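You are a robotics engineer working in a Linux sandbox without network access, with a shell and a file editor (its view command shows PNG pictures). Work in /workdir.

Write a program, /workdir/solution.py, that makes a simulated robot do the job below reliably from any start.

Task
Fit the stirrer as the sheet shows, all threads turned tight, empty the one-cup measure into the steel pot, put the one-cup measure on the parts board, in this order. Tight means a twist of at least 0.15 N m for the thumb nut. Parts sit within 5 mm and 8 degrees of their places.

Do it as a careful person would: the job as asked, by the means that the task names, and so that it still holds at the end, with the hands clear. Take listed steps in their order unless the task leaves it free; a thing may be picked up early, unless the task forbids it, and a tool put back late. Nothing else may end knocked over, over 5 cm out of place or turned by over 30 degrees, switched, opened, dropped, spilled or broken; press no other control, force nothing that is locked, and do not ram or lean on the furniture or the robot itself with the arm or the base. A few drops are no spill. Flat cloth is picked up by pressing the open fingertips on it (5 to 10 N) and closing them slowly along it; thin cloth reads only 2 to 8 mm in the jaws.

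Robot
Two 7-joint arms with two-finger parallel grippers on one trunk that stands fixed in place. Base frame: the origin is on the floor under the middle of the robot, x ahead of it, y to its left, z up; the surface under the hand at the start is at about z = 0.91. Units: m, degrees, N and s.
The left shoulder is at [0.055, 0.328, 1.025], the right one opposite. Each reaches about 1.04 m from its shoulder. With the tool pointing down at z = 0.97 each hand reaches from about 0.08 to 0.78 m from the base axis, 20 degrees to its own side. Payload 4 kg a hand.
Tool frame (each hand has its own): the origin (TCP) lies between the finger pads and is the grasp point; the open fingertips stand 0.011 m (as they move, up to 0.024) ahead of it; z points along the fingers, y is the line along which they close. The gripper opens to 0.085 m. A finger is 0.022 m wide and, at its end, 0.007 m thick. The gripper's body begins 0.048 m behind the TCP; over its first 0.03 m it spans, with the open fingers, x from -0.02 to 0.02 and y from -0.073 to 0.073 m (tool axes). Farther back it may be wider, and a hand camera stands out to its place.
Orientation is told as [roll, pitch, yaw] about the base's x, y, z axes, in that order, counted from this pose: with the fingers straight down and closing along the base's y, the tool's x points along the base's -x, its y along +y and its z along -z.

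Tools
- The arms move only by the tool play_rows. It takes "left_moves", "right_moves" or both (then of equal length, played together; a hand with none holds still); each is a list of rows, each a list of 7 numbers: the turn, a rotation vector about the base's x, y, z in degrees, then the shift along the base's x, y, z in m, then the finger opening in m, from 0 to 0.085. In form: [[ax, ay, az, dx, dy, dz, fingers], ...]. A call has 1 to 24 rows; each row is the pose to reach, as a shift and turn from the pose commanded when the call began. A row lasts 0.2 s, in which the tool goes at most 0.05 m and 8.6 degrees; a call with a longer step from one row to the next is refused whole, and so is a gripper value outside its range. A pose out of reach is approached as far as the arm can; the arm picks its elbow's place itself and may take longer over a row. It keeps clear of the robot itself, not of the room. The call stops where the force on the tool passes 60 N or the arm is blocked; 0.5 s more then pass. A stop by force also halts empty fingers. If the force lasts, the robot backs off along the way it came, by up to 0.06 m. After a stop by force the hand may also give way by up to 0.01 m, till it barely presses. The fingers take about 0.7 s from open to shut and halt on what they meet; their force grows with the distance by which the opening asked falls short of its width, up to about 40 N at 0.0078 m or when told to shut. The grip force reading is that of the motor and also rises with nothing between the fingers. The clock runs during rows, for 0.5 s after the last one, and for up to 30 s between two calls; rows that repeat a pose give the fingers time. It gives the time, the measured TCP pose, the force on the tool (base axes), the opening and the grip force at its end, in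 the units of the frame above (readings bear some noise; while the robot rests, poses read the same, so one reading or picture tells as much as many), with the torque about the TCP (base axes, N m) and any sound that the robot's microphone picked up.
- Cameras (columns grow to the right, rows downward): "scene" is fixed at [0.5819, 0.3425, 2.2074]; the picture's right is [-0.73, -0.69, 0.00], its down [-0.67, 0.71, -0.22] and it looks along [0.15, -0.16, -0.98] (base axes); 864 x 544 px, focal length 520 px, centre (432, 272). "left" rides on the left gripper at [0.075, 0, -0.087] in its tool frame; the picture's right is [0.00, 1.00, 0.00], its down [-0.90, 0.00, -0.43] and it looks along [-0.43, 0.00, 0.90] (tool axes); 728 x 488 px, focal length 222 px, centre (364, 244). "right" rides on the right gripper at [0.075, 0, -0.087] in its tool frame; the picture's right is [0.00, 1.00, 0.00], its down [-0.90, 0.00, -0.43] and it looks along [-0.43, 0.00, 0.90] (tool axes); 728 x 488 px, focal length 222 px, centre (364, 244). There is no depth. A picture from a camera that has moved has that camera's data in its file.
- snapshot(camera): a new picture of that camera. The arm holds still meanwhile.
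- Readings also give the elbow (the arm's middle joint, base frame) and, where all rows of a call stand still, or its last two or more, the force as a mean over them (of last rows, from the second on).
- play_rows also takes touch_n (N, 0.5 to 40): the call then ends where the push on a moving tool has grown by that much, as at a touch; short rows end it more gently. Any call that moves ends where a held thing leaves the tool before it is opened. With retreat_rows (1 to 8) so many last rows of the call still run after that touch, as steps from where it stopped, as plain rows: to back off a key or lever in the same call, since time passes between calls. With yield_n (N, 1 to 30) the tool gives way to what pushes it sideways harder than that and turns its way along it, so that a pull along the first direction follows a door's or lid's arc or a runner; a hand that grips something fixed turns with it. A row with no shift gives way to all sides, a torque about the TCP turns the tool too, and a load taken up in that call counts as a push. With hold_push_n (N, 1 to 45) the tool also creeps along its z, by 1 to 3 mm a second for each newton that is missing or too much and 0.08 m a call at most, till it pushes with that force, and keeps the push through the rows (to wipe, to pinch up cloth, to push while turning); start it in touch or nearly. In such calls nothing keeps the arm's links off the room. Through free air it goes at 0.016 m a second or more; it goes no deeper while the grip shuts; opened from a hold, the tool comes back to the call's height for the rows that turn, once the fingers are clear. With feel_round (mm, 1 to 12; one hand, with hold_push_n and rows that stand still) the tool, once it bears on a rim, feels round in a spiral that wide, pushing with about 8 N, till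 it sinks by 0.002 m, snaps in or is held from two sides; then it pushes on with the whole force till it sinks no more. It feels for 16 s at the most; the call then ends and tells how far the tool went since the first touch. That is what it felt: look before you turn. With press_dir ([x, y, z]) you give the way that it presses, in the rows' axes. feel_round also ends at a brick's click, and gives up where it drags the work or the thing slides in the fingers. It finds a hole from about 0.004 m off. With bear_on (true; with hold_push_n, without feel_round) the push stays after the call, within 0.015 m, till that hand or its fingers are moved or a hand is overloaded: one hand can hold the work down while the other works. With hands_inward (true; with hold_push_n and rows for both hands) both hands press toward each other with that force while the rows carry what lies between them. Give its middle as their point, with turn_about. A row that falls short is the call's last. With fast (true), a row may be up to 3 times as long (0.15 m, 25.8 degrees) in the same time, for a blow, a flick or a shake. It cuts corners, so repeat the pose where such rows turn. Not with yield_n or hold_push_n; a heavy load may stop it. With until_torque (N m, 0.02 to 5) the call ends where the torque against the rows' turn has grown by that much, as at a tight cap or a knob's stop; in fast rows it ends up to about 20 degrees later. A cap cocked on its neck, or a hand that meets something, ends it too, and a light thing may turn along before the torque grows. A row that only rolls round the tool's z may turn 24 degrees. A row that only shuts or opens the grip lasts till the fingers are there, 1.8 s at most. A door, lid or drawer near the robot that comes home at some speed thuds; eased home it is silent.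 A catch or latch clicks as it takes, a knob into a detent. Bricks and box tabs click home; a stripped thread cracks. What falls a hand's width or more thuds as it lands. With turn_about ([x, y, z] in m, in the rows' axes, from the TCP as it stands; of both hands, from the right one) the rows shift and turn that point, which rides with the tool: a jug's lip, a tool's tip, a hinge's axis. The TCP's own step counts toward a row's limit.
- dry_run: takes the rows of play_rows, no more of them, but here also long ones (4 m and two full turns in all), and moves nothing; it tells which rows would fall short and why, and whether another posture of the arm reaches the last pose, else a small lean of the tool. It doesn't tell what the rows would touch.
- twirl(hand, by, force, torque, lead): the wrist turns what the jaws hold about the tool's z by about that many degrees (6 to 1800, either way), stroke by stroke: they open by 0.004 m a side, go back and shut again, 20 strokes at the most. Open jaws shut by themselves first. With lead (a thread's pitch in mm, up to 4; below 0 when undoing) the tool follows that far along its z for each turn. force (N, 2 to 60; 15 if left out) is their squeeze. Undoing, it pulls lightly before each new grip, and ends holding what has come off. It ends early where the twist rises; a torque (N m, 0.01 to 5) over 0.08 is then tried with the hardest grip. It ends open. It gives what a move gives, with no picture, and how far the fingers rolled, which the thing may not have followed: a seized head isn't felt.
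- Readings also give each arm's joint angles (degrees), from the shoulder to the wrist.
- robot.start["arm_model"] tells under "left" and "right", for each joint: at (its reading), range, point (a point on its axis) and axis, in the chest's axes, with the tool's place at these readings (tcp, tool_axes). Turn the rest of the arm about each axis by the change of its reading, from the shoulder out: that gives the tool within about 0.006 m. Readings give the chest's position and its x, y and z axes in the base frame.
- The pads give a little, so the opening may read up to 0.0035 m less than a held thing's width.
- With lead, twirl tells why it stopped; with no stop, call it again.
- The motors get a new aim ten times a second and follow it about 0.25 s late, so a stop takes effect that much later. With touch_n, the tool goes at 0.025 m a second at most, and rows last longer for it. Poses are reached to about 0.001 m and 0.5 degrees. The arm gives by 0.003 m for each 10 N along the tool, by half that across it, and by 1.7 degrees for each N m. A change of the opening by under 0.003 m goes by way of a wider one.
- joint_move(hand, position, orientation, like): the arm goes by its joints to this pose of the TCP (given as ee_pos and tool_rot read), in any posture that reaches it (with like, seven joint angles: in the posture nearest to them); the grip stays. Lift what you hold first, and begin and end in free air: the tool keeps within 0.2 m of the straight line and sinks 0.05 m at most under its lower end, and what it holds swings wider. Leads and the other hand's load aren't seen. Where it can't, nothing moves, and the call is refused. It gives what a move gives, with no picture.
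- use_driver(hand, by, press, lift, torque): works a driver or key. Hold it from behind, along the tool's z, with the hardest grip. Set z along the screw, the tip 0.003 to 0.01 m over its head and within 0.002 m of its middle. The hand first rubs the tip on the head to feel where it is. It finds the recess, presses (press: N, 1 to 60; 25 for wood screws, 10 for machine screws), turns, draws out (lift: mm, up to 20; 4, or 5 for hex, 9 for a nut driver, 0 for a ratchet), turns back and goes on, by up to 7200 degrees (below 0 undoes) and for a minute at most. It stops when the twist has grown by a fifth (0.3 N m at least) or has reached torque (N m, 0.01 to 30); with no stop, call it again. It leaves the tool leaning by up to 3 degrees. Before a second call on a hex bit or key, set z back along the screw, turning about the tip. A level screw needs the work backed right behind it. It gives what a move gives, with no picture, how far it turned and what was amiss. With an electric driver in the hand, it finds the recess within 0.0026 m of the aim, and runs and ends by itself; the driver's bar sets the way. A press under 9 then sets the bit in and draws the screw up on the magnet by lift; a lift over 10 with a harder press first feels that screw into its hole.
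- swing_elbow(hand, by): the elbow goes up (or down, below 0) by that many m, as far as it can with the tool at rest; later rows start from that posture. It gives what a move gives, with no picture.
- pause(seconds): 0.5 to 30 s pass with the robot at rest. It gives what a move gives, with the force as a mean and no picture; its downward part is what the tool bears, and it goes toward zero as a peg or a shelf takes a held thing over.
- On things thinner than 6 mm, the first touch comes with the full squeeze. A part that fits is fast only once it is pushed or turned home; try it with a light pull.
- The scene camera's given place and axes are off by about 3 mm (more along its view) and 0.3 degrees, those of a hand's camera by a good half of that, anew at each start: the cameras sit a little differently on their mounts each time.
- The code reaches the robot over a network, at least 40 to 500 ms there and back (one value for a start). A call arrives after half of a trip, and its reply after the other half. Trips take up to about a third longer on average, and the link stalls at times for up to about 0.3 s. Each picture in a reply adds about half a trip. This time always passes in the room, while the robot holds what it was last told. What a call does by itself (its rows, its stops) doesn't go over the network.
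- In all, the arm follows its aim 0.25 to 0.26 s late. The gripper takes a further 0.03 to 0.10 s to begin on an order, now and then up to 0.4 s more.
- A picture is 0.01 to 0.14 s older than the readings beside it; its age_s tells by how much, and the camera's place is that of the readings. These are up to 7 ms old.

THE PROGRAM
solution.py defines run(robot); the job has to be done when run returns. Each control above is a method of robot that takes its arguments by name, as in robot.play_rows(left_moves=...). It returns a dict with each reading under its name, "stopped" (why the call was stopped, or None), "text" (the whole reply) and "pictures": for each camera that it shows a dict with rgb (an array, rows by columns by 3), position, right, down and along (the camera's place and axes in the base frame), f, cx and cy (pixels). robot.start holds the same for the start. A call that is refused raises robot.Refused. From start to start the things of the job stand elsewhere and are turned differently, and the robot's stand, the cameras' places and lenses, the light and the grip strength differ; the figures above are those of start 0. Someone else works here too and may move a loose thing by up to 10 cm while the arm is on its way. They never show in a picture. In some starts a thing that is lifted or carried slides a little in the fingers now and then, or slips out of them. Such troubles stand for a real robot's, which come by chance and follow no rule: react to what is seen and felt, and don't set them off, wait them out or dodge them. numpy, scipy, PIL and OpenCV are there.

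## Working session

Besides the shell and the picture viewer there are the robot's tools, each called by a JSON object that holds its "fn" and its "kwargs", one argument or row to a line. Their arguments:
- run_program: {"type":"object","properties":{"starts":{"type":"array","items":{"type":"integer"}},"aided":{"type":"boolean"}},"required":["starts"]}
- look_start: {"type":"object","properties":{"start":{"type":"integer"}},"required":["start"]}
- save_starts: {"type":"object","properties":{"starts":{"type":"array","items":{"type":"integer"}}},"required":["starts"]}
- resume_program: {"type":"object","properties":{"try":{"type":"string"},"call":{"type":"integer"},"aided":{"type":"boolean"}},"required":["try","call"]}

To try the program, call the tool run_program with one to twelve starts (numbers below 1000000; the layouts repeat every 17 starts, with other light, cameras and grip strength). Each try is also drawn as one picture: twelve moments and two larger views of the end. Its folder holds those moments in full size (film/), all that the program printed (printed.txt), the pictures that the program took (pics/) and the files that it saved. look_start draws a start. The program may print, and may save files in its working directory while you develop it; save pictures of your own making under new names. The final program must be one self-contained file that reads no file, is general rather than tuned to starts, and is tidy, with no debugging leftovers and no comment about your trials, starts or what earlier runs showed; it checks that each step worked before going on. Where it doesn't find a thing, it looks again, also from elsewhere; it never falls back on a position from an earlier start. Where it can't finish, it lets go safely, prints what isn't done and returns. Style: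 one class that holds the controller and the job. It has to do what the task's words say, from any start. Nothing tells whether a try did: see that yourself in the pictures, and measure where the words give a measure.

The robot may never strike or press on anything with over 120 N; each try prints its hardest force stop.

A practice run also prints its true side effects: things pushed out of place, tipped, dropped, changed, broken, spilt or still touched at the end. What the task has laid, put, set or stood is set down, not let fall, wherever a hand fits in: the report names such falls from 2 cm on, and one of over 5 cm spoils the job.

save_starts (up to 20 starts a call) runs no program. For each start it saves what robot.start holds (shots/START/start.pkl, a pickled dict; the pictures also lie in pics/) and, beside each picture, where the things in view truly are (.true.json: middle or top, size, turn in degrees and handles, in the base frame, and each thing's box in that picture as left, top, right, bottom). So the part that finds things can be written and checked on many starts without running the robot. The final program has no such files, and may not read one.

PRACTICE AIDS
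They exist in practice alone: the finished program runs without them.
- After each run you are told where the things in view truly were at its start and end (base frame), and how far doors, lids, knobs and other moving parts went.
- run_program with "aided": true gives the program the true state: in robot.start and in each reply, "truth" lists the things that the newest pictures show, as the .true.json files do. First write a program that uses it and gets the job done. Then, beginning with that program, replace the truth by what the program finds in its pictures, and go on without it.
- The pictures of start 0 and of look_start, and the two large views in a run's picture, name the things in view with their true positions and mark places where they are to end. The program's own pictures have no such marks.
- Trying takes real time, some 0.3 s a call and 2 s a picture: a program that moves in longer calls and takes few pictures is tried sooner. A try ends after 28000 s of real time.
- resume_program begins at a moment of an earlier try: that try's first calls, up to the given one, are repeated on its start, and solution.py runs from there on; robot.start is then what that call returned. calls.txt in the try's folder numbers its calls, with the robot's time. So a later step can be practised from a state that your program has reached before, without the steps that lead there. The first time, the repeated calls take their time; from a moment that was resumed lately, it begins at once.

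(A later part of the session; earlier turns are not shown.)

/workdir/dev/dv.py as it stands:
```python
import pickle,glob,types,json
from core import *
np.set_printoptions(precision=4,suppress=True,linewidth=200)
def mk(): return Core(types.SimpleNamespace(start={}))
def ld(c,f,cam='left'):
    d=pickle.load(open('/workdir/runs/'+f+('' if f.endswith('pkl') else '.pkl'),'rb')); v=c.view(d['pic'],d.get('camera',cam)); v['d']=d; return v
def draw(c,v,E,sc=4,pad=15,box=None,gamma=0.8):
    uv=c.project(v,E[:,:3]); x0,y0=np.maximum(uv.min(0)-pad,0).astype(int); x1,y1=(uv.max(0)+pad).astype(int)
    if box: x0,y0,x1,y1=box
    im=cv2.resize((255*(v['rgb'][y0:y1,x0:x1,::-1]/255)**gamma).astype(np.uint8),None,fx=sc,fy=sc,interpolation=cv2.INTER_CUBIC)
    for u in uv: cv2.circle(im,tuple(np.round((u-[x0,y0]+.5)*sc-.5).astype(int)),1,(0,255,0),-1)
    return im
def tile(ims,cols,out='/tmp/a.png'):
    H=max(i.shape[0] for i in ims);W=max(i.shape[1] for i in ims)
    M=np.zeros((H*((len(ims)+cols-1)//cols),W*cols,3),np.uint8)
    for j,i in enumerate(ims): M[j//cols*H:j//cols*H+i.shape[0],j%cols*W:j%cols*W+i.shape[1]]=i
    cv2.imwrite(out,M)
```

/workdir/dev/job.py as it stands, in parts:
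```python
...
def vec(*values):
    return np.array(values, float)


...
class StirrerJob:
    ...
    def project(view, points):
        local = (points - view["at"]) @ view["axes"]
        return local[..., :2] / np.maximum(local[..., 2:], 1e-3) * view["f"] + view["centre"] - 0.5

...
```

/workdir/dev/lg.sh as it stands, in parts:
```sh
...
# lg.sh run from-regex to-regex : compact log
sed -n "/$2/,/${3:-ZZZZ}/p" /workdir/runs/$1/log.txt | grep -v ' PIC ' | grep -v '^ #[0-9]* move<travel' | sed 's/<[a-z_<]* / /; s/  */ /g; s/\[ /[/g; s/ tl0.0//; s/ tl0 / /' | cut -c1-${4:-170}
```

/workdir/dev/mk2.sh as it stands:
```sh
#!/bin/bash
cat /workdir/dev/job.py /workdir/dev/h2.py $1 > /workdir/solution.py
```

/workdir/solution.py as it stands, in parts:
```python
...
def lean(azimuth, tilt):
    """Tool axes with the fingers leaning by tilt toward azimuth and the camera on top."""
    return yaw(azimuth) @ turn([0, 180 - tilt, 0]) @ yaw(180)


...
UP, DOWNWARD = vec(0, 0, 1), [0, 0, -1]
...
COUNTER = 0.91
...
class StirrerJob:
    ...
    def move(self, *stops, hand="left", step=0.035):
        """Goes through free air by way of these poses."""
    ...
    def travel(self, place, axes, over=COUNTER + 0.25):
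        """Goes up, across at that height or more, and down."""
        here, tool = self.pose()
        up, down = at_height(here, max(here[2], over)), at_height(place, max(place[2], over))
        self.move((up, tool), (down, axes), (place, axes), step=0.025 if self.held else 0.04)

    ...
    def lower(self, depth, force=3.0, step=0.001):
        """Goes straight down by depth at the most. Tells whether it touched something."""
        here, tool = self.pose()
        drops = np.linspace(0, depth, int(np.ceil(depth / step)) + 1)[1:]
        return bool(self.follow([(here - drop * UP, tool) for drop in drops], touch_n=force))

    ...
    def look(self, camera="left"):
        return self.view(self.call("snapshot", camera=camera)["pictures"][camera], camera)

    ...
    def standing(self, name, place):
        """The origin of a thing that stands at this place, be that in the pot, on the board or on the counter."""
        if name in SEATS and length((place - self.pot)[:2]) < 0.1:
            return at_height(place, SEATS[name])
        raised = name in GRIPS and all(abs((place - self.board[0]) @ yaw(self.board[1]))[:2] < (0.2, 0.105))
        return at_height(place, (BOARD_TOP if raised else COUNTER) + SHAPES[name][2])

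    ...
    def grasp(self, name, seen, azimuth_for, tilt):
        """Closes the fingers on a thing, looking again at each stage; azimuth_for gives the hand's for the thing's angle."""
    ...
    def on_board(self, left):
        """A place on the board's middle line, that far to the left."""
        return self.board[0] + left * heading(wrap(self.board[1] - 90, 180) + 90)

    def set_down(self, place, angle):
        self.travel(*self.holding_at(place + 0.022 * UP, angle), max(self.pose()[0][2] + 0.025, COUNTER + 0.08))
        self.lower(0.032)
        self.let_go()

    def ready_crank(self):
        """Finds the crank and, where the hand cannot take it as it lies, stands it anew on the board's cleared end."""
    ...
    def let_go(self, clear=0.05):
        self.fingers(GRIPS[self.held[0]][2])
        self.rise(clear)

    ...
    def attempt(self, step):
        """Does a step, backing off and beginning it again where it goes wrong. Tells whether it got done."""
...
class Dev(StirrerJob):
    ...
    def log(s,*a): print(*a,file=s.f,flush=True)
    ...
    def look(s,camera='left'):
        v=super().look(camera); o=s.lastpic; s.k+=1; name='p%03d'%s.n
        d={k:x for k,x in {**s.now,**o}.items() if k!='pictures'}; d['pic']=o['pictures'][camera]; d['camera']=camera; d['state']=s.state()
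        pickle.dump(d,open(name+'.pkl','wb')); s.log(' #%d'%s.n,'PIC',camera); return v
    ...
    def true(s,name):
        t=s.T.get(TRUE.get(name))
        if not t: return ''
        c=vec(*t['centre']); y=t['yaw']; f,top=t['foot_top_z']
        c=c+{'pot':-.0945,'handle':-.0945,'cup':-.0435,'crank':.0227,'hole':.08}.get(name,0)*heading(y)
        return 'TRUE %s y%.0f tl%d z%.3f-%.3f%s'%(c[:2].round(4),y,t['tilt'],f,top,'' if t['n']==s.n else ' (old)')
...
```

View /workdir/runs/042_start216/film.png

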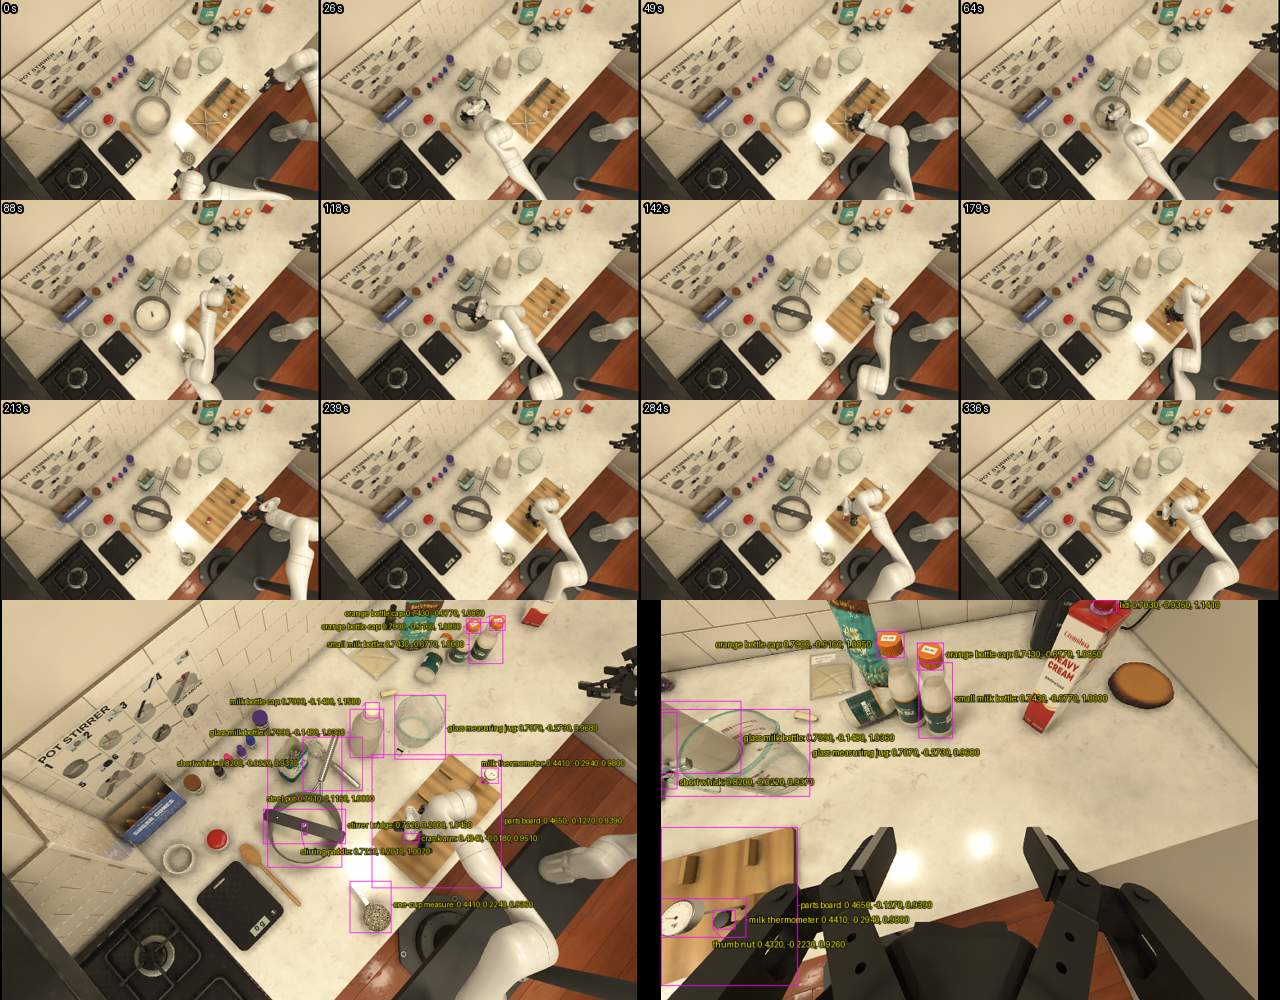

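```bash
cd /workdir/dev; cat d2.py; python - <<'EOF'
import pickle,numpy as np
from PIL import Image
ims=[]
for p in ('p097','p102','p110','p113'):
    d=pickle.load(open('/workdir/runs/042_start216/%s.pkl'%p,'rb')); ims.append(np.asarray(d['pic']['rgb'])[...,:3])
Image.fromarray(np.vstack([np.hstack(ims[:2]),np.hstack(ims[2:])]).astype(np.uint8)).save('/tmp/a.png')
EOF
sed -n '/#115/,$p' /workdir/runs/042_start216/log.txt | sed 's/  */ /g; s/\[ /[/g' | cut -c1-170 | grep -v PIC| head -40; sed -n '/== LAID/,$p' /workdir/runs/042_start217/log.txt | sed 's/  */ /g; s/\[ /[/g' | cut -c1-170 | grep -v PIC| head -60
```

```text
import pickle,glob,types,json,time
from job import *
from dv import tile
np.set_printoptions(precision=4,suppress=True,linewidth=200)
class Off(StirrerJob):
    def note(s,name,place,axes,score,share): print('   >',name,place,'y%.1f tl%.1f'%(bearing(axes[:,0]),np.degrees(np.arccos(np.clip(axes[2,2],-1,1)))),'sc%.2f sh%.2f'%(score,share))
def ld(f,cam='left'):
    f=sorted(glob.glob('/workdir/runs/'+f+('' if f.endswith('pkl') else '.pkl')))[-1]
    d=pickle.load(open(f,'rb')); d.setdefault('left_gripper_width',0.085); d.setdefault('right_gripper_width',0.085); c=Off(types.SimpleNamespace(start=d))
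    if 'state' in d: c.__dict__.update(d['state'])
    else: c.mount['left']=(MOUNT_AT+[.0004,-.0002,-.0025],turn([-.02,0,.06])@MOUNT_AXES)
    v=c.view(d['pic'],d.get('camera',cam)); v['d']=d; return c,v
def draw(c,v,E,sc=4,pad=15,box=None,gamma=0.8):
    uv=c.project(v,E[:,:3]); x0,y0=np.maximum(uv.min(0)-pad,0).astype(int); x1,y1=(uv.max(0)+pad).astype(int)
    if box: x0,y0,x1,y1=box
    im=cv2.resize((255*(v['rgb'][y0:y1,x0:x1,::-1]/255)**gamma).astype(np.uint8),None,fx=sc,fy=sc,interpolation=cv2.INTER_CUBIC)
    for u in uv: cv2.circle(im,tuple(np.round((u-[x0,y0]+.5)*sc-.5).astype(int)),1,(0,255,0),-1)
    return im
 #115 fingers<close_on<grasp<right_crank t254 [0.4573 -0.052 0.9509] az-121.1 tl13.9 F [1.1, -0.1, 0.1] T -0.02 w 0.0 stopped in row 1 the held thing left the tool; the c
!! fit_crank RuntimeError('the fingers did not close properly on the fallen crank')
 truth:
 #116 fingers<back_off t255 [0.4573 -0.0521 0.9509] az-121.1 tl13.9 F [0.7, 0.0, 0.3] T -0.01 w 0.0363
 #117 move<rise<back_off t257 [0.458 -0.0511 0.9904] az-121.1 tl13.9 F [-0.8, 0.5, -0.5] T 0.0 w 0.0363
== fit_crank from call 117
 #118 move<travel<find_shaft<fit_crank t262 [0.6906 0.1725 1.1559] az-23.3 tl33.7 F [-0.2, -0.5, 0.5] T -0.02 w 0.0852
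 #119 move<travel<find_shaft<fit_crank t264 [0.7197 0.2006 1.1024] az-11.0 tl39.9 F [0.4, 0.2, -0.5] T 0.03 w 0.0852
 > shaft [0.7224 0.2004 1.062 ] y0.0 tl0.0 sc0.82 sh0.83 TRUE [0.722 0.201] y-62 tl0 z0.933-1.081
 > hex [0.7224 0.2004 1.062 ] y-65.7 tl0.0 sc0.00 sh0.00 TRUE [0.722 0.201] y-62 tl0 z0.933-1.081
 #121 move<travel<spot<ready_crank t269 [0.3669 -0.1289 1.2194] az-18.8 tl29.9 F [0.1, -0.5, -0.4] T 0.0 w 0.0852
 > crank [0.4683 -0.0365 0.926 ] y-134.8 tl0.0 sc0.55 sh0.55 TRUE [0.4677 -0.0338] y-136 tl85 z0.915-0.987
 #123 move<travel<spot<ready_crank t272 [0.3648 -0.029 1.22 ] az-16.4 tl30.1 F [0.2, -0.1, 0.2] T 0.01 w 0.0852
 > crank [0.472 -0.0268 0.926 ] y-148.0 tl0.0 sc0.51 sh0.41 TRUE [0.4677 -0.0338] y-136 tl85 z0.915-0.987
 #125 move<travel<spot<ready_crank t275 [0.3674 -0.2277 1.2198] az-19.9 tl30.0 F [-0.8, 0.2, 0.9] T 0.04 w 0.0852
 > crank [0.4808 -0.0322 0.926 ] y-120.4 tl0.0 sc0.45 sh0.66 TRUE [0.4677 -0.0338] y-136 tl85 z0.915-0.987
 #127 move<travel<spot<seek t277 [0.3659 -0.1286 1.2204] az-18.7 tl29.7 F [0.2, 0.6, -0.2] T -0.02 w 0.0852
 > fallen crank [0.4739 -0.0312 0.93 ] y100.7 tl0.0 sc0.66 sh0.52 TRUE [0.4677 -0.0338] y-136 tl85 z0.915-0.987
 #129 move<travel<spot<seek t280 [0.3672 -0.0271 1.2202] az-16.4 tl30.2 F [0.0, 1.2, -0.3] T 0.03 w 0.0852
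 > fallen crank [0.484 -0.0172 0.93 ] y-140.8 tl0.0 sc0.56 sh0.57 TRUE [0.4677 -0.0338] y-136 tl85 z0.915-0.987
 #131 move<travel<grasp<right_crank t284 [0.4801 -0.0231 1.0708] az39.1 tl0.4 F [-0.4, -0.6, 0.1] T -0.01 w 0.0852
 > fallen crank [0.4734 -0.0279 0.9211] y-138.1 tl0.0 sc0.59 sh0.81 TRUE [0.4677 -0.0338] y-136 tl85 z0.915-0.987
 #133 move<travel<grasp<right_crank t286 [0.4678 -0.0322 1.0703] az41.9 tl0.2 F [0.6, 0.3, -0.9] T 0.0 w 0.0852
 > fallen crank [0.4806 -0.0322 0.93 ] y-128.9 tl0.0 sc0.76 sh0.52 TRUE [0.4677 -0.0338] y-136 tl85 z0.915-0.987
 #135 move<grasp<right_crank<ready_crank t287 [0.4745 -0.0378 1.0604] az51.3 tl0.2 F [0.4, 0.8, 0.8] T -0.01 w 0.045
 #136 grasp<right_crank<ready_crank<pick t293 [0.4771 -0.0366 0.9462] az51.3 tl0.2 F [0.0, -0.2, 0.8] T 0.01 w 0.045
 #138 move<travel<grasp<right_crank t295 [0.4758 -0.0385 1.0717] az50.8 tl0.2 F [0.0, 0.7, -0.6] T -0.01 w 0.045
 > fallen crank [0.4802 -0.0331 0.93 ] y-129.7 tl0.0 sc0.76 sh0.64 TRUE [0.4677 -0.0338] y-136 tl85 z0.915-0.987
 #140 move<grasp<right_crank<ready_crank t297 [0.4759 -0.0384 1.0593] az50.3 tl0.2 F [0.0, -0.6, 0.1] T 0.03 w 0.045
 #141 grasp<right_crank<ready_crank<pick t302 [0.4756 -0.0378 0.9471] az50.3 tl0.3 F [-0.2, -0.6, 0.3] T -0.01 w 0.045
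 #143 move<travel<grasp<right_crank t305 [0.4764 -0.0393 1.0686] az50.3 tl0.6 F [0.1, 0.4, -0.1] T -0.01 w 0.045
 > fallen crank [0.4803 -0.033 0.93 ] y-128.1 tl0.0 sc0.77 sh0.57 TRUE [0.4677 -0.0338] y-136 tl85 z0.915-0.987
 #145 move<grasp<right_crank<ready_crank t310 [0.4742 -0.0388 1.0621] az-107.1 tl0.1 F [-0.4, 0.4, 0.1] T -0.03 w 0.045
 #146 move<grasp<right_crank<ready_crank t312 [0.475 -0.0379 1.0617] az-128.0 tl0.1 F [-0.1, 0.0, -1.1] T 0.02 w 0.045
 #147 grasp<right_crank<ready_crank<pick t317 [0.4758 -0.0384 0.9465] az-128.0 tl0.1 F [-0.6, -0.1, -0.5] T 0.01 w 0.045
 > fallen crank [0.4744 -0.0266 0.93 ] y-137.7 tl0.0 sc0.45 sh0.45 TRUE [0.4677 -0.0338] y-136 tl85 z0.915-0.987
 #149 move<travel<grasp<right_crank t320 [0.476 -0.0378 1.0699] az-128.0 tl0.0 F [-0.6, 0.0, -0.6] T 0.0 w 0.045
 > fallen crank [0.4766 -0.0256 0.93 ] y-137.0 tl0.0 sc0.56 sh0.79 TRUE [0.4677 -0.0338] y-136 tl85 z0.915-0.987
 #151 move<grasp<right_crank<ready_crank t326 [0.4717 -0.0315 1.0617] az28.8 tl0.2 F [0.2, 0.3, -0.5] T -0.01 w 0.045
 #152 move<grasp<right_crank<ready_crank t328 [0.4715 -0.0313 1.0612] az43.0 tl0.1 F [-0.1, 0.3, 0.0] T 0.03 w 0.045
== LAID TRUE [0.4599 0.0166] y-80 tl85 z0.915-0.987
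== fit_crank from call 80
 #81 move<travel<find_shaft<fit_crank t193 [0.4578 0.027 1.149 ] az-80.0 tl14.2 F [0.1, 0.0, -0.3] T -0.01 w 0.0852 left hand out of reach, approached as far as the arm c
 #82 move<travel<find_shaft<fit_crank t194 [0.4574 0.0279 1.1224] az-80.0 tl14.2 F [-0.5, -0.2, 0.7] T -0.02 w 0.0852
!! fit_crank RuntimeError('the left hand did not get where it should (out of reach)')
 truth:
 #83 fingers<back_off t195 [0.4574 0.0281 1.1227] az-79.9 tl14.2 F [0.4, 0.5, -0.6] T 0.01 w 0.0852
 #84 move<rise<back_off t197 [0.4585 0.0259 1.1497] az-80.0 tl14.0 F [-0.8, -0.1, 0.7] T 0.01 w 0.0852 left hand out of reach, approached as far as the arm can: row 4 (ro
== fit_crank from call 84
 #85 move<travel<find_shaft<fit_crank t202 [0.7216 0.2512 1.1032] az-6.7 tl40.3 F [-0.4, -1.3, -1.4] T 0.03 w 0.0852
 > shaft [0.723 0.2479 1.062 ] y0.0 tl0.0 sc0.72 sh0.85 TRUE [0.723 0.248] y-64 tl0 z0.933-1.081
 > hex [0.723 0.2479 1.062 ] y-61.9 tl0.0 sc0.00 sh0.00 TRUE [0.723 0.248] y-64 tl0 z0.933-1.081
 #87 move<travel<spot<ready_crank t207 [0.3584 -0.0635 1.2186] az-17.0 tl29.9 F [0.2, 0.4, -0.2] T 0.02 w 0.0852
 > crank [0.4534 0.0188 0.926 ] y-91.5 tl0.0 sc0.57 sh0.50 TRUE [0.4599 0.0166] y-80 tl85 z0.915-0.987
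 #89 move<travel<spot<ready_crank t209 [0.3607 0.04 1.2215] az-14.9 tl30.0 F [0.8, 0.3, 0.2] T 0.0 w 0.0852
 > crank [0.4533 0.026 0.926 ] y-105.2 tl0.0 sc0.35 sh0.45 TRUE [0.4599 0.0166] y-80 tl85 z0.915-0.987
 #91 move<travel<spot<ready_crank t213 [0.3592 -0.1619 1.2195] az-19.0 tl29.8 F [-0.7, -0.4, 0.5] T 0.02 w 0.0852
 > crank [0.4535 0.0107 0.926 ] y-94.6 tl0.0 sc0.54 sh0.43 TRUE [0.4599 0.0166] y-80 tl85 z0.915-0.987
 #93 move<travel<spot<seek t216 [0.3586 -0.0609 1.2214] az-17.6 tl30.0 F [0.1, -0.6, 0.0] T 0.02 w 0.0852
 > fallen crank [0.4548 0.0374 0.93 ] y98.1 tl0.0 sc0.68 sh0.38 TRUE [0.4599 0.0166] y-80 tl85 z0.915-0.987
 #95 move<travel<spot<seek t218 [0.3624 0.0395 1.2191] az-14.4 tl30.1 F [0.5, 0.3, -0.3] T 0.01 w 0.0852
 > fallen crank [0.4575 0.0297 0.93 ] y-79.6 tl0.0 sc0.71 sh0.71 TRUE [0.4599 0.0166] y-80 tl85 z0.915-0.987
 #97 move<travel<grasp<right_crank t223 [0.4596 0.0216 1.0706] az-79.5 tl0.0 F [0.3, 0.3, -0.3] T 0.0 w 0.0852
 > fallen crank [0.4583 0.0247 0.93 ] y-79.2 tl0.0 sc0.78 sh0.64 TRUE [0.4599 0.0166] y-80 tl85 z0.915-0.987
 #99 move<grasp<right_crank<ready_crank t224 [0.4585 0.0175 1.0602] az-79.0 tl0.1 F [-0.8, 0.4, -0.1] T 0.01 w 0.0453
 #100 grasp<right_crank<ready_crank<pick t230 [0.4592 0.0173 0.9466] az-79.5 tl0.1 F [-0.5, 0.2, 0.2] T -0.04 w 0.0453
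 > fallen crank [0.459 0.0194 0.9354] y-80.0 tl0.0 sc0.61 sh0.33 TRUE [0.4599 0.0166] y-80 tl85 z0.915-0.987
 #102 move<travel<grasp<right_crank t233 [0.4588 0.0179 1.0709] az-79.0 tl0.2 F [0.0, -0.3, 0.1] T 0.01 w 0.0453
 > fallen crank [0.4585 0.0243 0.93 ] y-80.0 tl0.0 sc0.75 sh0.67 TRUE [0.4599 0.0166] y-80 tl85 z0.915-0.987
 #104 move<grasp<right_crank<ready_crank t234 [0.4603 0.0188 1.0607] az-80.0 tl0.2 F [-0.5, 1.0, 0.0] T 0.01 w 0.0453
 #105 grasp<right_crank<ready_crank<pick t240 [0.4602 0.0171 0.9467] az-80.0 tl0.2 F [-0.1, 0.7, -0.4] T 0.05 w 0.0453
 > fallen crank [0.4577 0.0282 0.93 ] y-81.1 tl0.0 sc0.57 sh0.36 TRUE [0.4599 0.0166] y-80 tl85 z0.915-0.987
 #107 move<grasp<right_crank<ready_crank t241 [0.4585 0.0211 0.9466] az-79.9 tl0.4 F [0.1, -0.3, 0.2] T 0.01 w 0.0453
 #108 fingers<close_on<grasp<right_crank t242 [0.4585 0.0211 0.9467] az-79.9 tl0.4 F [0.2, -0.5, 0.2] T 0.01 w 0.0236
 #109 move<travel<set_down<right_crank t246 [0.4536 0.0223 0.9686] az-115.3 tl0.3 F [0.6, -0.4, -0.5] T 0.0 w 0.0236
 #110 lower<set_down<right_crank<ready_crank t251 [0.4546 0.0226 0.9467] az-115.3 tl0.4 F [0.8, -1.1, 2.9] T 0.01 w 0.0236
 #111 lower<set_down<right_crank<ready_crank t252 [0.4545 0.0227 0.9467] az-115.3 tl0.2 F [-0.1, -0.7, 1.9] T 0.03 w 0.0236 stopped in row 3 TOUCH
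 #112 fingers<let_go<set_down<right_crank t254 [0.4545 0.0227 0.9467] az-115.3 tl0.2 F [0.2, -0.3, -0.2] T -0.03 w 0.0449
 #113 move<rise<let_go<set_down t256 [0.4546 0.0219 0.9965] az-115.3 tl0.3 F [-0.8, 0.3, 0.2] T -0.01 w 0.0449
 #114 move<travel<grasp<right_crank t258 [0.4525 0.02 1.0693] az-116.5 tl14.1 F [0.5, 0.0, 0.3] T 0.01 w 0.0449
 > fallen crank [0.456 0.0234 0.93 ] y-114.9 tl0.0 sc0.56 sh0.57 TRUE [0.4524 0.0184] y-115 tl85 z0.915-0.987
 #116 move<grasp<right_crank<ready_crank t260 [0.452 0.0145 1.0605] az-115.0 tl13.6 F [-0.5, 0.0, 0.3] T 0.01 w 0.0449
 #117 grasp<right_crank<ready_crank<pick t265 [0.4524 0.0133 0.9475] az-114.9 tl14.2 F [0.0, 0.3, -0.8] T -0.01 w 0.0449
 > fallen crank [0.4551 0.0189 0.93 ] y-117.5 tl0.0 sc0.49 sh0.19 TRUE [0.4524 0.0184] y-115 tl85 z0.915-0.987
 #119 move<travel<grasp<right_crank t268 [0.4509 0.0126 1.0691] az-114.9 tl14.2 F [-0.2, 0.0, 0.2] T 0.04 w 0.0449
 > fallen crank [0.4581 0.0289 0.93 ] y-116.3 tl0.0 sc0.61 sh0.71 TRUE [0.4524 0.0184] y-115 tl85 z0.915-0.987
 #121 move<grasp<right_crank<ready_crank t270 [0.4535 0.0202 1.0604] az-116.0 tl14.0 F [-0.1, -0.2, 0.2] T 0.01 w 0.0449
 #122 grasp<right_crank<ready_crank<pick t275 [0.4541 0.0207 0.9475] az-116.4 tl13.8 F [-0.1, -0.4, 0.8] T 0.01 w 0.0449
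 > fallen crank [0.4581 0.0175 0.93 ] y-110.2 tl0.0 sc0.38 sh0.26 TRUE [0.4524 0.0184] y-115 tl85 z0.915-0.987
 #124 move<travel<grasp<right_crank t278 [0.4546 0.0191 1.0707] az-116.4 tl13.7 F [-0.5, -0.4, -0.4] T 0.01 w 0.0449
 > fallen crank [0.458 0.0288 0.93 ] y-116.6 tl0.0 sc0.54 sh0.69 TRUE [0.4524 0.0184] y-115 tl85 z0.915-0.987
 #126 move<grasp<right_crank<ready_crank t280 [0.4533 0.0214 1.0607] az-116.4 tl14.2 F [-0.8, -0.8, -0.2] T -0.02 w 0.0449
 #127 grasp<right_crank<ready_crank<pick t285 [0.4531 0.0187 0.9442] az-116.9 tl14.2 F [0.1, 1.4, 0.0] T 0.01 w 0.0449
 > fallen crank [0.4576 0.0287 0.93 ] y-118.3 tl0.0 sc0.39 sh0.31 TRUE [0.4524 0.0184] y-115 tl85 z0.915-0.987
 #129 move<travel<grasp<right_crank t288 [0.4527 0.0196 1.0712] az-116.4 tl13.8 F [-0.3, -0.2, 0.4] T 0.0 w 0.0449
 > fallen crank [0.458 0.0286 0.93 ] y-114.9 tl0.0 sc0.58 sh0.62 TRUE [0.4524 0.0184] y-115 tl85 z0.915-0.987
 #131 move<grasp<right_crank<ready_crank t289 [0.4533 0.0187 1.0605] az-115.0 tl14.1 F [-0.7, -0.1, 0.2] T -0.02 w 0.0449
 #132 grasp<right_crank<ready_crank<pick t295 [0.4538 0.02 0.9466] az-115.0 tl14.1 F [0.6, 0.3, 0.4] T -0.01 w 0.0449
 > fallen crank [0.458 0.0221 0.93 ] y-110.6 tl0.0 sc0.43 sh0.24 TRUE [0.4524 0.0184] y-115 tl85 z0.915-0.987
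 #134 move<travel<grasp<right_crank t298 [0.4544 0.0196 1.0708] az-114.9 tl13.8 F [0.0, -0.3, -1.0] T -0.03 w 0.0449
```

View /tmp/a.png

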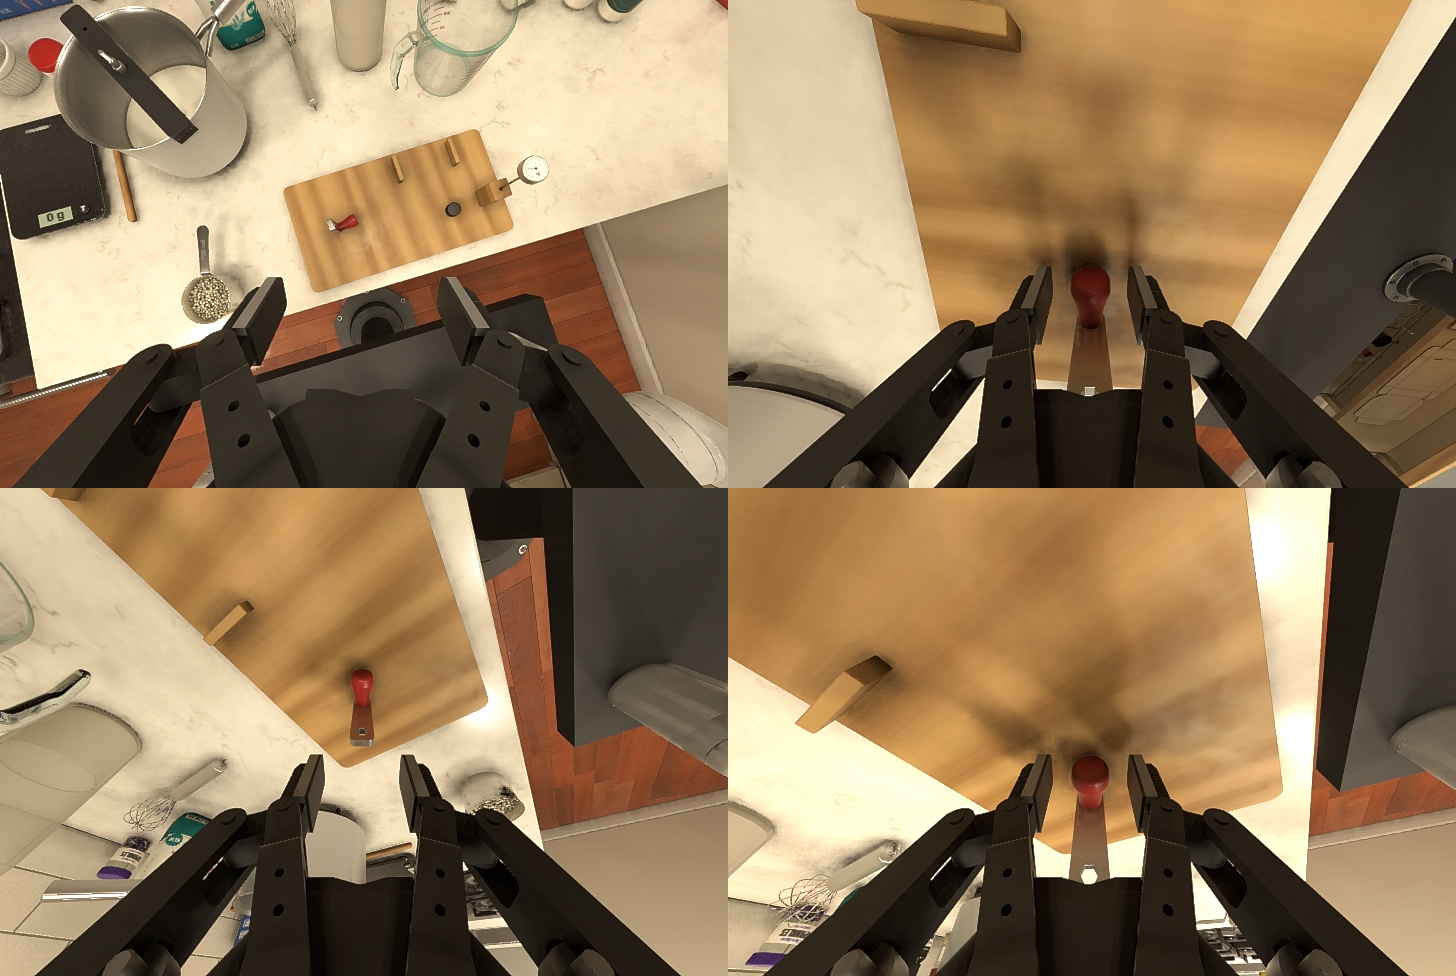

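```bash
cd /workdir/runs; grep -l "crank left the fingers" */log.txt */printed.txt; grep -h "crank.*TRUE.* tl[1-9][0-9]" */log.txt | awk '{print $NF, $(NF-1), $(NF-2)}' | sort | uniq -c | sort -rn | head; grep -l "crank.*TRUE.* tl[1-9][0-9]" */log.txt
```

```text
034_start118/log.txt
034_start118/printed.txt
     15 z0.915-0.987 tl85 y-115
     11 z0.915-0.987 tl85 y-136
      9 z0.915-0.987 tl85 y-80
      9 z0.915-0.946 tl87 y-91
      8 z1.049-1.110 tl15 y-63
      7 z1.049-1.110 tl15 y-62
      7 z0.915-0.987 tl85 y-81
      7 z0.915-0.987 tl85 y-118
      5 z1.050-1.110 tl15 y-63
      4 z1.050-1.110 tl15 y-62
033_start109/log.txt
034_start118/log.txt
035_start117/log.txt
035_start118/log.txt
035_start120/log.txt
035_start124/log.txt
035_start125/log.txt
035_start128/log.txt
035_start129/log.txt
035_start130/log.txt
035_start131/log.txt
035_start132/log.txt
036_start119/log.txt
036_start122/log.txt
036_start123/log.txt
036_start127/log.txt
036_start131/log.txt
037_start133/log.txt
038_start117/log.txt
038_start118/log.txt
038_start123/log.txt
038_start124/log.txt
038_start128/log.txt
038_start131/log.txt
038_start133/log.txt
041_start204/log.txt
041_start205/log.txt
041_start206/log.txt
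041_start207/log.txt
041_start208/log.txt
041_start209/log.txt
041_start210/log.txt
041_start211/log.txt
041_start212/log.txt
041_start214/log.txt
041_start215/log.txt
042_start216/log.txt
042_start217/log.txt
```

```bash
cd /workdir/runs; grep -n -B6 -A10 "crank left the fingers" 034_start118/log.txt | sed 's/  */ /g; s/\[ /[/g' | cut -c1-190; grep "crank.*TRUE.* tl87" */log.txt | cut -c1-160 | head -3; ls 034_start118/*.pkl | tr '\n' ' '
```

```text
87- #60 lower<grasp<pick<fit_crank t127 [0.4989 -0.1173 0.9605] az8.8 tl52.0 F [0.1, 0.4, 0.1] T 0.0 w 0.0451
88- #61 PIC left
89- > crank [0.506 -0.1171 0.926 ] y-84.5 tl0.0 sc0.61 sh0.69 TRUE [0.5062 -0.1175] y-82 tl0 z0.918-0.962
90- #62 move<grasp<pick<fit_crank t128 [0.5006 -0.1184 0.9613] az8.3 tl51.9 F [-0.3, -0.2, -0.4] T -0.01 w 0.0451
91- #63 fingers<close_on<grasp<pick t129 [0.5005 -0.1184 0.9613] az8.3 tl51.9 F [-1.6, -0.1, -0.5] T 0.01 w 0.0224
92- #64 move<rise<pick<fit_crank t131 [0.5007 -0.1194 0.9919] az8.3 tl51.9 F [0.2, 0.7, 1.1] T -0.01 w 0.0
93:!! fit_crank RuntimeError('the crank left the fingers')
94- truth:
95- #65 fingers<back_off t132 [0.5007 -0.1194 0.9919] az8.3 tl52.0 F [-0.1, -0.6, -0.4] T 0.0 w 0.0361
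96- #66 move<rise<back_off t134 [0.5001 -0.119 1.032 ] az8.3 tl51.9 F [-0.1, 0.0, -0.2] T -0.01 w 0.0361
97-== fit_crank from call 66
98- #67 move<find_shaft<fit_crank t138 [0.8204 0.252 1.1 ] az-5.4 tl40.1 F [0.3, -0.1, -0.1] T -0.02 w 0.0852
99- #68 PIC left
100- > shaft [0.8219 0.2517 1.062 ] y0.0 tl0.0 sc0.74 sh0.88 TRUE [0.822 0.251] y-63 tl0 z0.933-1.081
101- > hex [0.8219 0.2517 1.062 ] y-62.4 tl0.0 sc0.00 sh0.00 TRUE [0.822 0.251] y-63 tl0 z0.933-1.081
102- #69 move<travel<seek<pick t143 [0.4542 -0.0809 1.2205] az-15.5 tl29.9 F [-0.1, -0.2, 0.1] T 0.0 w 0.0852
103- #70 PIC left
034_start118/log.txt:   > crank [ 0.5392 -0.1137  0.926 ] y-72.5 tl0.0 sc0.33 sh0.52 TRUE [ 0.5326 -0.1157] y-91 tl87 z0.915-0.946
034_start118/log.txt:   > crank [ 0.5398 -0.1063  0.926 ] y-59.5 tl0.0 sc0.43 sh0.55 TRUE [ 0.5326 -0.1157] y-91 tl87 z0.915-0.946
034_start118/log.txt:   > crank [ 0.5396 -0.1208  0.926 ] y-70.0 tl0.0 sc0.32 sh0.48 TRUE [ 0.5326 -0.1157] y-91 tl87 z0.915-0.946
034_start118/p004.pkl 034_start118/p005.pkl 034_start118/p007.pkl 034_start118/p009.pkl 034_start118/p011.pkl 034_start118/p013.pkl 034_start118/p015.pkl 034_start118/p018.pkl 034_start118/p024.pkl 034_start118/p032.pkl 034_start118/p034.pkl 034_start118/p036.pkl 034_start118/p039.pkl 034_start118/p045.pkl 034_start118/p054.pkl 034_start118/p056.pkl 034_start118/p058.pkl 034_start118/p061.pkl 034_start118/p068.pkl 034_start118/p070.pkl 034_start118/p072.pkl 034_start118/p074.pkl 034_start118/p078.pkl 034_start118/p080.pkl 034_start118/p082.pkl 034_start118/p084.pkl 034_start118/p088.pkl 034_start118/p090.pkl 034_start118/p092.pkl 034_start118/p094.pkl 034_start118/state_fit_bridge_30.pkl 034_start118/state_fit_crank_52.pkl 034_start118/state_fit_crank_66.pkl 034_start118/state_fit_crank_76.pkl 034_start118/state_fit_crank_86.pkl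 034_start118/state_fit_paddle_11.pkl 034_start118/state_prepare_0.pkl 
```

```bash
cd /workdir/dev; python - <<'EOF'
import pickle,numpy as np,cv2
from PIL import Image
ims=[]
for p in ('p070','p072','p074'):
    d=pickle.load(open('/workdir/runs/034_start118/%s.pkl'%p,'rb')); im=np.asarray(d['pic']['rgb'])[...,:3]
    from d2 import *
    c,v=ld('034_start118/'+p); u=c.project(v,vec(.5326,-.1157,.93)).astype(int)
    ims.append(cv2.resize(im[u[1]-45:u[1]+45,u[0]-45:u[0]+45],None,fx=4,fy=4,interpolation=cv2.INTER_CUBIC))
    print([t for t in d.get('truth',[]) if t['name']=='crank arm'])
Image.fromarray(np.hstack(ims).astype(np.uint8)).save('/tmp/a.png')
EOF
```

```text
[{'name': 'crank arm', 'centre': [0.533, -0.093, 0.93], 'size': [0.069, 0.025, 0.044], 'yaw': -91.0, 'tilt': 87, 'foot_top_z': [0.915, 0.946]}]
[{'name': 'crank arm', 'centre': [0.533, -0.093, 0.93], 'size': [0.069, 0.025, 0.044], 'yaw': -91.0, 'tilt': 87, 'foot_top_z': [0.915, 0.946]}]
[{'name': 'crank arm', 'centre': [0.533, -0.093, 0.93], 'size': [0.069, 0.025, 0.044], 'yaw': -91.0, 'tilt': 87, 'foot_top_z': [0.915, 0.946]}]
```

View /tmp/a.png

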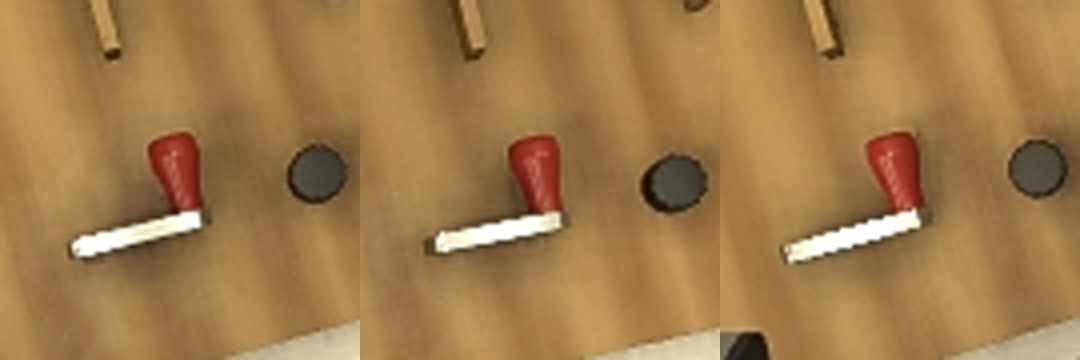

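```bash
cd /workdir/dev; cat > x6.py <<'EOF'

def run(robot):
    s=Dev(robot)
    try:
        for n in ('prepare','fit_paddle','fit_bridge'):
            if not s.attempt(getattr(s,n)): return
        s.log('== LAY')
        seen=s.ready_crank()
        place=s.standing('crank',s.on_board(0.06))
        s.grasp('crank',seen,lambda a:a-10,20); s.set_down(place,-10)
        s.grasp('crank',(place,-10),lambda a:a-90,68)
        s.travel(place+0.06*UP,lean(-100,-17),COUNTER+0.08)
        s.move((place+0.05*UP,lean(-100,-17)))
        s.lower(0.06); s.let_go()
        s.move((place+0.1*UP,lean(-60,20)))
        s.look(); s.log('== LAID',s.true('crank'))
        s.attempt(s.fit_crank)
        s.look(); s.log('== END',s.true('crank'))
    except (RuntimeError,KeyError) as e: print('FAILED',repr(e))
EOF
./mk2.sh x6.py; python -c "import ast;ast.parse(open('/workdir/solution.py').read())"
```

```text
(no output)
```

{"fn": "run_program", "kwargs": {
  "starts": [218],
  "aided": true
}}

```text
start 218: the program ran to its end; ended at 170 s after 73 calls; force stops 0; side effects: none; picture: runs/043_start218/film.png
truly, at the start (base frame, m): stirring paddle middle [0.511, -0.099, 0.992], turned -46.0 degrees; stirrer bridge middle [0.576, -0.298, 0.934], turned -91.0 degrees; crank arm middle [0.455, -0.236, 0.94], turned -83.0 degrees; milk thermometer middle [0.475, -0.39, 0.98], turned -91.0 degrees; thumb nut middle [0.47, -0.318, 0.926], turned -91.0 degrees; one-cup measure middle [0.53, 0.211, 0.936], turned -120.0 degrees; steel pot middle [0.811, 0.016, 1.0], turned -64.0 degrees; parts board top [0.508, -0.224, 0.918], turned -91.0 degrees; parts board middle [0.508, -0.224, 0.939], turned -91.0 degrees; kitchen scale tare button middle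 [0.674, 0.33, 0.929], slid to -0.0 (shut 0.0, open 0.002); cooker oven dial middle [0.39, 0.58, 0.833], turned to 0.0 degrees (shut 0.0, open 260.0); glass measuring jug middle [0.757, -0.373, 0.968], turned -78.0 degrees; kitchen scale middle [0.76, 0.385, 0.919], turned -90.0 degrees
truly, at the end (base frame, m): stirring paddle middle [0.77, 0.099, 1.007], turned -62.0 degrees; stirrer bridge middle [0.769, 0.099, 1.046], turned 27.0 degrees; crank arm middle [0.482, -0.161, 0.94], turned -28.0 degrees; milk thermometer middle [0.475, -0.39, 0.98], turned -91.0 degrees; thumb nut middle [0.47, -0.318, 0.926], turned -91.0 degrees; one-cup measure middle [0.53, 0.211, 0.936], turned -120.0 degrees; steel pot middle [0.811, 0.016, 1.0], turned -64.0 degrees; parts board top [0.508, -0.224, 0.918], turned -91.0 degrees; parts board middle [0.508, -0.224, 0.939], turned -91.0 degrees; glass measuring jug middle [0.757, -0.373, 0.968], turned -78.0 degrees; glass milk bottle middle [0.849, -0.248, 1.036], turned -90.0 degrees; short whisk middle [0.87, -0.122, 0.937], turned 2.0 degrees; milk bottle cap middle [0.849, -0.248, 1.158], turned -90.0 degrees; orange bottle cap middle [0.793, -0.777, 1.085], turned 178.0 degrees; orange bottle cap middle [0.84, -0.716, 1.085], turned -128.0 degrees; small milk bottle middle [0.793, -0.777, 1.0], turned 178.0 degrees
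truly, parts that move: kitchen scale tare button slides from 0 (shut) to 2 (open) mm: -0 at the start, -0 to -0 on the way, -0 at the end; cooker oven dial turns from 0 (shut) to 260 (open) degrees: 0 at the start, 0 to 0 on the way, 0 at the end; top left drawer unit drawer slides from 0 (shut) to 475 (open) mm: 0 at the start, 0 to 0 on the way, 0 at the end; dial turns from 0 (shut) to 355 (open) degrees: 0 at the start, 0 to 0 on the way, 0 at the end
FAILED RuntimeError('the crank left the fingers')
```

```bash
cd /workdir/dev; sed -n '/== LAY/,$p' /workdir/runs/043_start218/log.txt | sed 's/  */ /g; s/\[ /[/g; s/<[a-z_<]* / /' | cut -c1-170 | grep -v PIC| head -110
```

```text
== LAY
 #53 move t129 [0.409 -0.2248 1.2194] az-19.4 tl30.2 F [-0.2, 0.5, 0.4] T -0.03 w 0.0853
 > crank [0.4582 -0.2589 0.926 ] y-83.6 tl0.0 sc0.82 sh0.98 TRUE [0.4578 -0.2585] y-83 tl0 z0.918-0.962
 #55 move t133 [0.4572 -0.2543 1.0704] az-93.7 tl19.9 F [-0.4, -0.1, 0.2] T -0.01 w 0.0853
 > crank [0.4578 -0.2583 0.926 ] y-83.0 tl0.0 sc0.85 sh0.90 TRUE [0.4578 -0.2585] y-83 tl0 z0.918-0.962
 #57 move t135 [0.4575 -0.2562 1.0609] az-92.9 tl20.0 F [-0.3, 0.6, 0.4] T 0.01 w 0.0451
 #58 grasp t139 [0.4584 -0.2561 0.963 ] az-92.9 tl19.9 F [0.4, -1.1, 0.7] T 0.05 w 0.0451
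 > crank [0.458 -0.2571 0.926 ] y-82.9 tl0.0 sc0.87 sh0.81 TRUE [0.4578 -0.2585] y-83 tl0 z0.918-0.962
 #60 move t140 [0.4583 -0.2554 0.9636] az-92.9 tl19.9 F [0.8, 1.0, 0.2] T 0.01 w 0.0451
 #61 fingers t142 [0.4582 -0.2555 0.9636] az-92.9 tl20.0 F [-0.1, 0.6, 0.4] T -0.03 w 0.023
 #62 move t146 [0.5071 -0.1641 0.9856] az-20.0 tl20.3 F [-0.7, -0.8, -0.9] T -0.02 w 0.023
 #63 lower t151 [0.5076 -0.1637 0.9635] az-20.0 tl20.4 F [-0.3, 0.4, 0.7] T -0.01 w 0.023 stopped in row 24 TOUCH
 #64 fingers t152 [0.5076 -0.1637 0.9634] az-20.0 tl20.3 F [-0.3, -0.5, 0.2] T 0.0 w 0.0453
 #65 move t154 [0.5076 -0.1649 1.0137] az-20.0 tl20.4 F [0.1, 0.3, -0.1] T -0.02 w 0.0453
 #66 move t159 [0.5096 -0.1568 1.0699] az-100.0 tl59.6 F [0.4, 0.2, 0.1] T 0.0 w 0.0453
 > crank [0.5078 -0.1659 0.9186] y-10.4 tl0.0 sc0.88 sh0.77 TRUE [0.5104 -0.1649] y-10 tl0 z0.918-0.962
 #68 move t160 [0.5093 -0.1603 1.0612] az-100.5 tl60.1 F [0.7, -0.1, -0.2] T -0.02 w 0.0453
 #69 grasp t165 [0.509 -0.1586 0.9513] az-100.5 tl60.1 F [1.1, -0.5, 0.0] T 0.0 w 0.0453
 > crank [0.5097 -0.169 0.9186] y-14.5 tl0.0 sc0.60 sh0.68 TRUE [0.5104 -0.1649] y-10 tl0 z0.918-0.962
 #71 move t166 [0.5103 -0.1627 0.953 ] az-100.5 tl60.0 F [-0.1, -0.1, 0.1] T -0.01 w 0.0453
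 #72 fingers t167 [0.5102 -0.1626 0.9531] az-100.5 tl60.0 F [-0.5, 0.3, -0.4] T -0.03 w 0.023
 #73 move t170 [0.511 -0.1627 0.9909] az-100.8 tl39.0 F [-0.6, -1.4, 0.7] T 0.05 w 0.0 stopped in row 8 the held thing left the tool; the commanded pose is now the measur
```

```bash
cd /workdir/runs; grep -h "^   > \(crank\|nut\|paddle\|bridge\|thermometer\|cup\|board\) " 03[4-8]_*/log.txt 04[01]_*/log.txt | sed 's/\[ */[/; s/  */ /g' | python -c "
import sys,re,collections
C=collections.defaultdict(list)
for l in sys.stdin:
    m=re.match(r' > (\w+) \[(\S+) +(\S+) +([^\] ]+) *\].*sc(\S+) sh(\S+) *(.*)',l)
    if not m: continue
    n,x,y,z,sc,sh,t=m.groups()
    if min(float(sc),float(sh))>0.35: C[n].append((round(float(z),3),sc,sh,t[-22:]))
for n,v in C.items():
    c=collections.Counter(a[0] for a in v); print(n,c.most_common())
    for a in v:
        if c[a[0]]<6: print('    ',a)
" | head -70
```

```text
board [(0.918, 92), (0.924, 4), (0.926, 2), (0.925, 2)]
     (0.924, '0.94', '0.98', '')
     (0.924, '0.82', '0.88', '')
     (0.926, '0.87', '0.95', ' y-88 tl0 z0.910-0.968')
     (0.926, '0.81', '0.86', ' y-88 tl0 z0.910-0.968')
     (0.925, '0.90', '0.95', ' y-87 tl0 z0.910-0.968')
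     (0.925, '0.75', '0.86', ' y-87 tl0 z0.910-0.968')
     (0.924, '0.93', '1.00', ' y-89 tl0 z0.910-0.968')
     (0.924, '0.86', '0.92', ' y-89 tl0 z0.910-0.968')
paddle [(0.918, 153)]
bridge [(0.944, 142), (1.056, 64)]
crank [(0.926, 153)]
nut [(0.934, 128), (0.94, 2)]
     (0.94, '0.83', '1.00', ' y-88 tl0 z0.918-0.934')
     (0.94, '0.92', '0.97', ' y-88 tl0 z0.918-0.934')
thermometer [(1.041, 83), (1.076, 16), (1.035, 14), (1.034, 8), (1.036, 5), (1.071, 5), (1.07, 2)]
     (1.036, '0.68', '0.92', ' y-88 tl2 z0.917-1.043')
     (1.071, '0.89', '0.94', ' y-43 tl0 z0.952-1.076')
     (1.036, '0.68', '0.96', ' y-89 tl2 z0.917-1.043')
     (1.071, '0.87', '0.92', ' y-40 tl0 z0.952-1.076')
     (1.071, '0.88', '0.96', ' y-44 tl0 z0.952-1.076')
     (1.036, '0.78', '0.94', ' y-87 tl2 z0.917-1.043')
     (1.071, '0.85', '1.00', ' y-44 tl0 z0.952-1.076')
     (1.036, '0.68', '0.98', ' y-86 tl2 z0.917-1.043')
     (1.07, '0.84', '0.90', ' y-33 tl0 z0.952-1.076')
     (1.07, '0.87', '0.92', ' y-33 tl0 z0.952-1.076')
     (1.071, '0.90', '0.96', ' y-41 tl0 z0.952-1.076')
     (1.036, '0.72', '0.96', ' y-90 tl2 z0.917-1.043')
cup [(0.962, 171), (0.97, 37), (0.957, 4), (0.956, 2), (0.955, 1), (0.96, 1)]
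     (0.956, '0.79', '0.83', '] y-5 tl0 z0.910-0.962')
     (0.955, '0.82', '0.95', '] y26 tl0 z0.910-0.962')
     (0.96, '0.75', '0.67', ' y118 tl0 z0.918-0.970')
     (0.957, '0.91', '0.76', '')
     (0.956, '0.75', '0.76', '')
     (0.957, '0.90', '0.78', ' y-14 tl0 z0.910-0.962')
     (0.957, '0.89', '0.79', '] y25 tl0 z0.910-0.962')
     (0.957, '0.85', '0.78', ' y112 tl0 z0.910-0.962')
```

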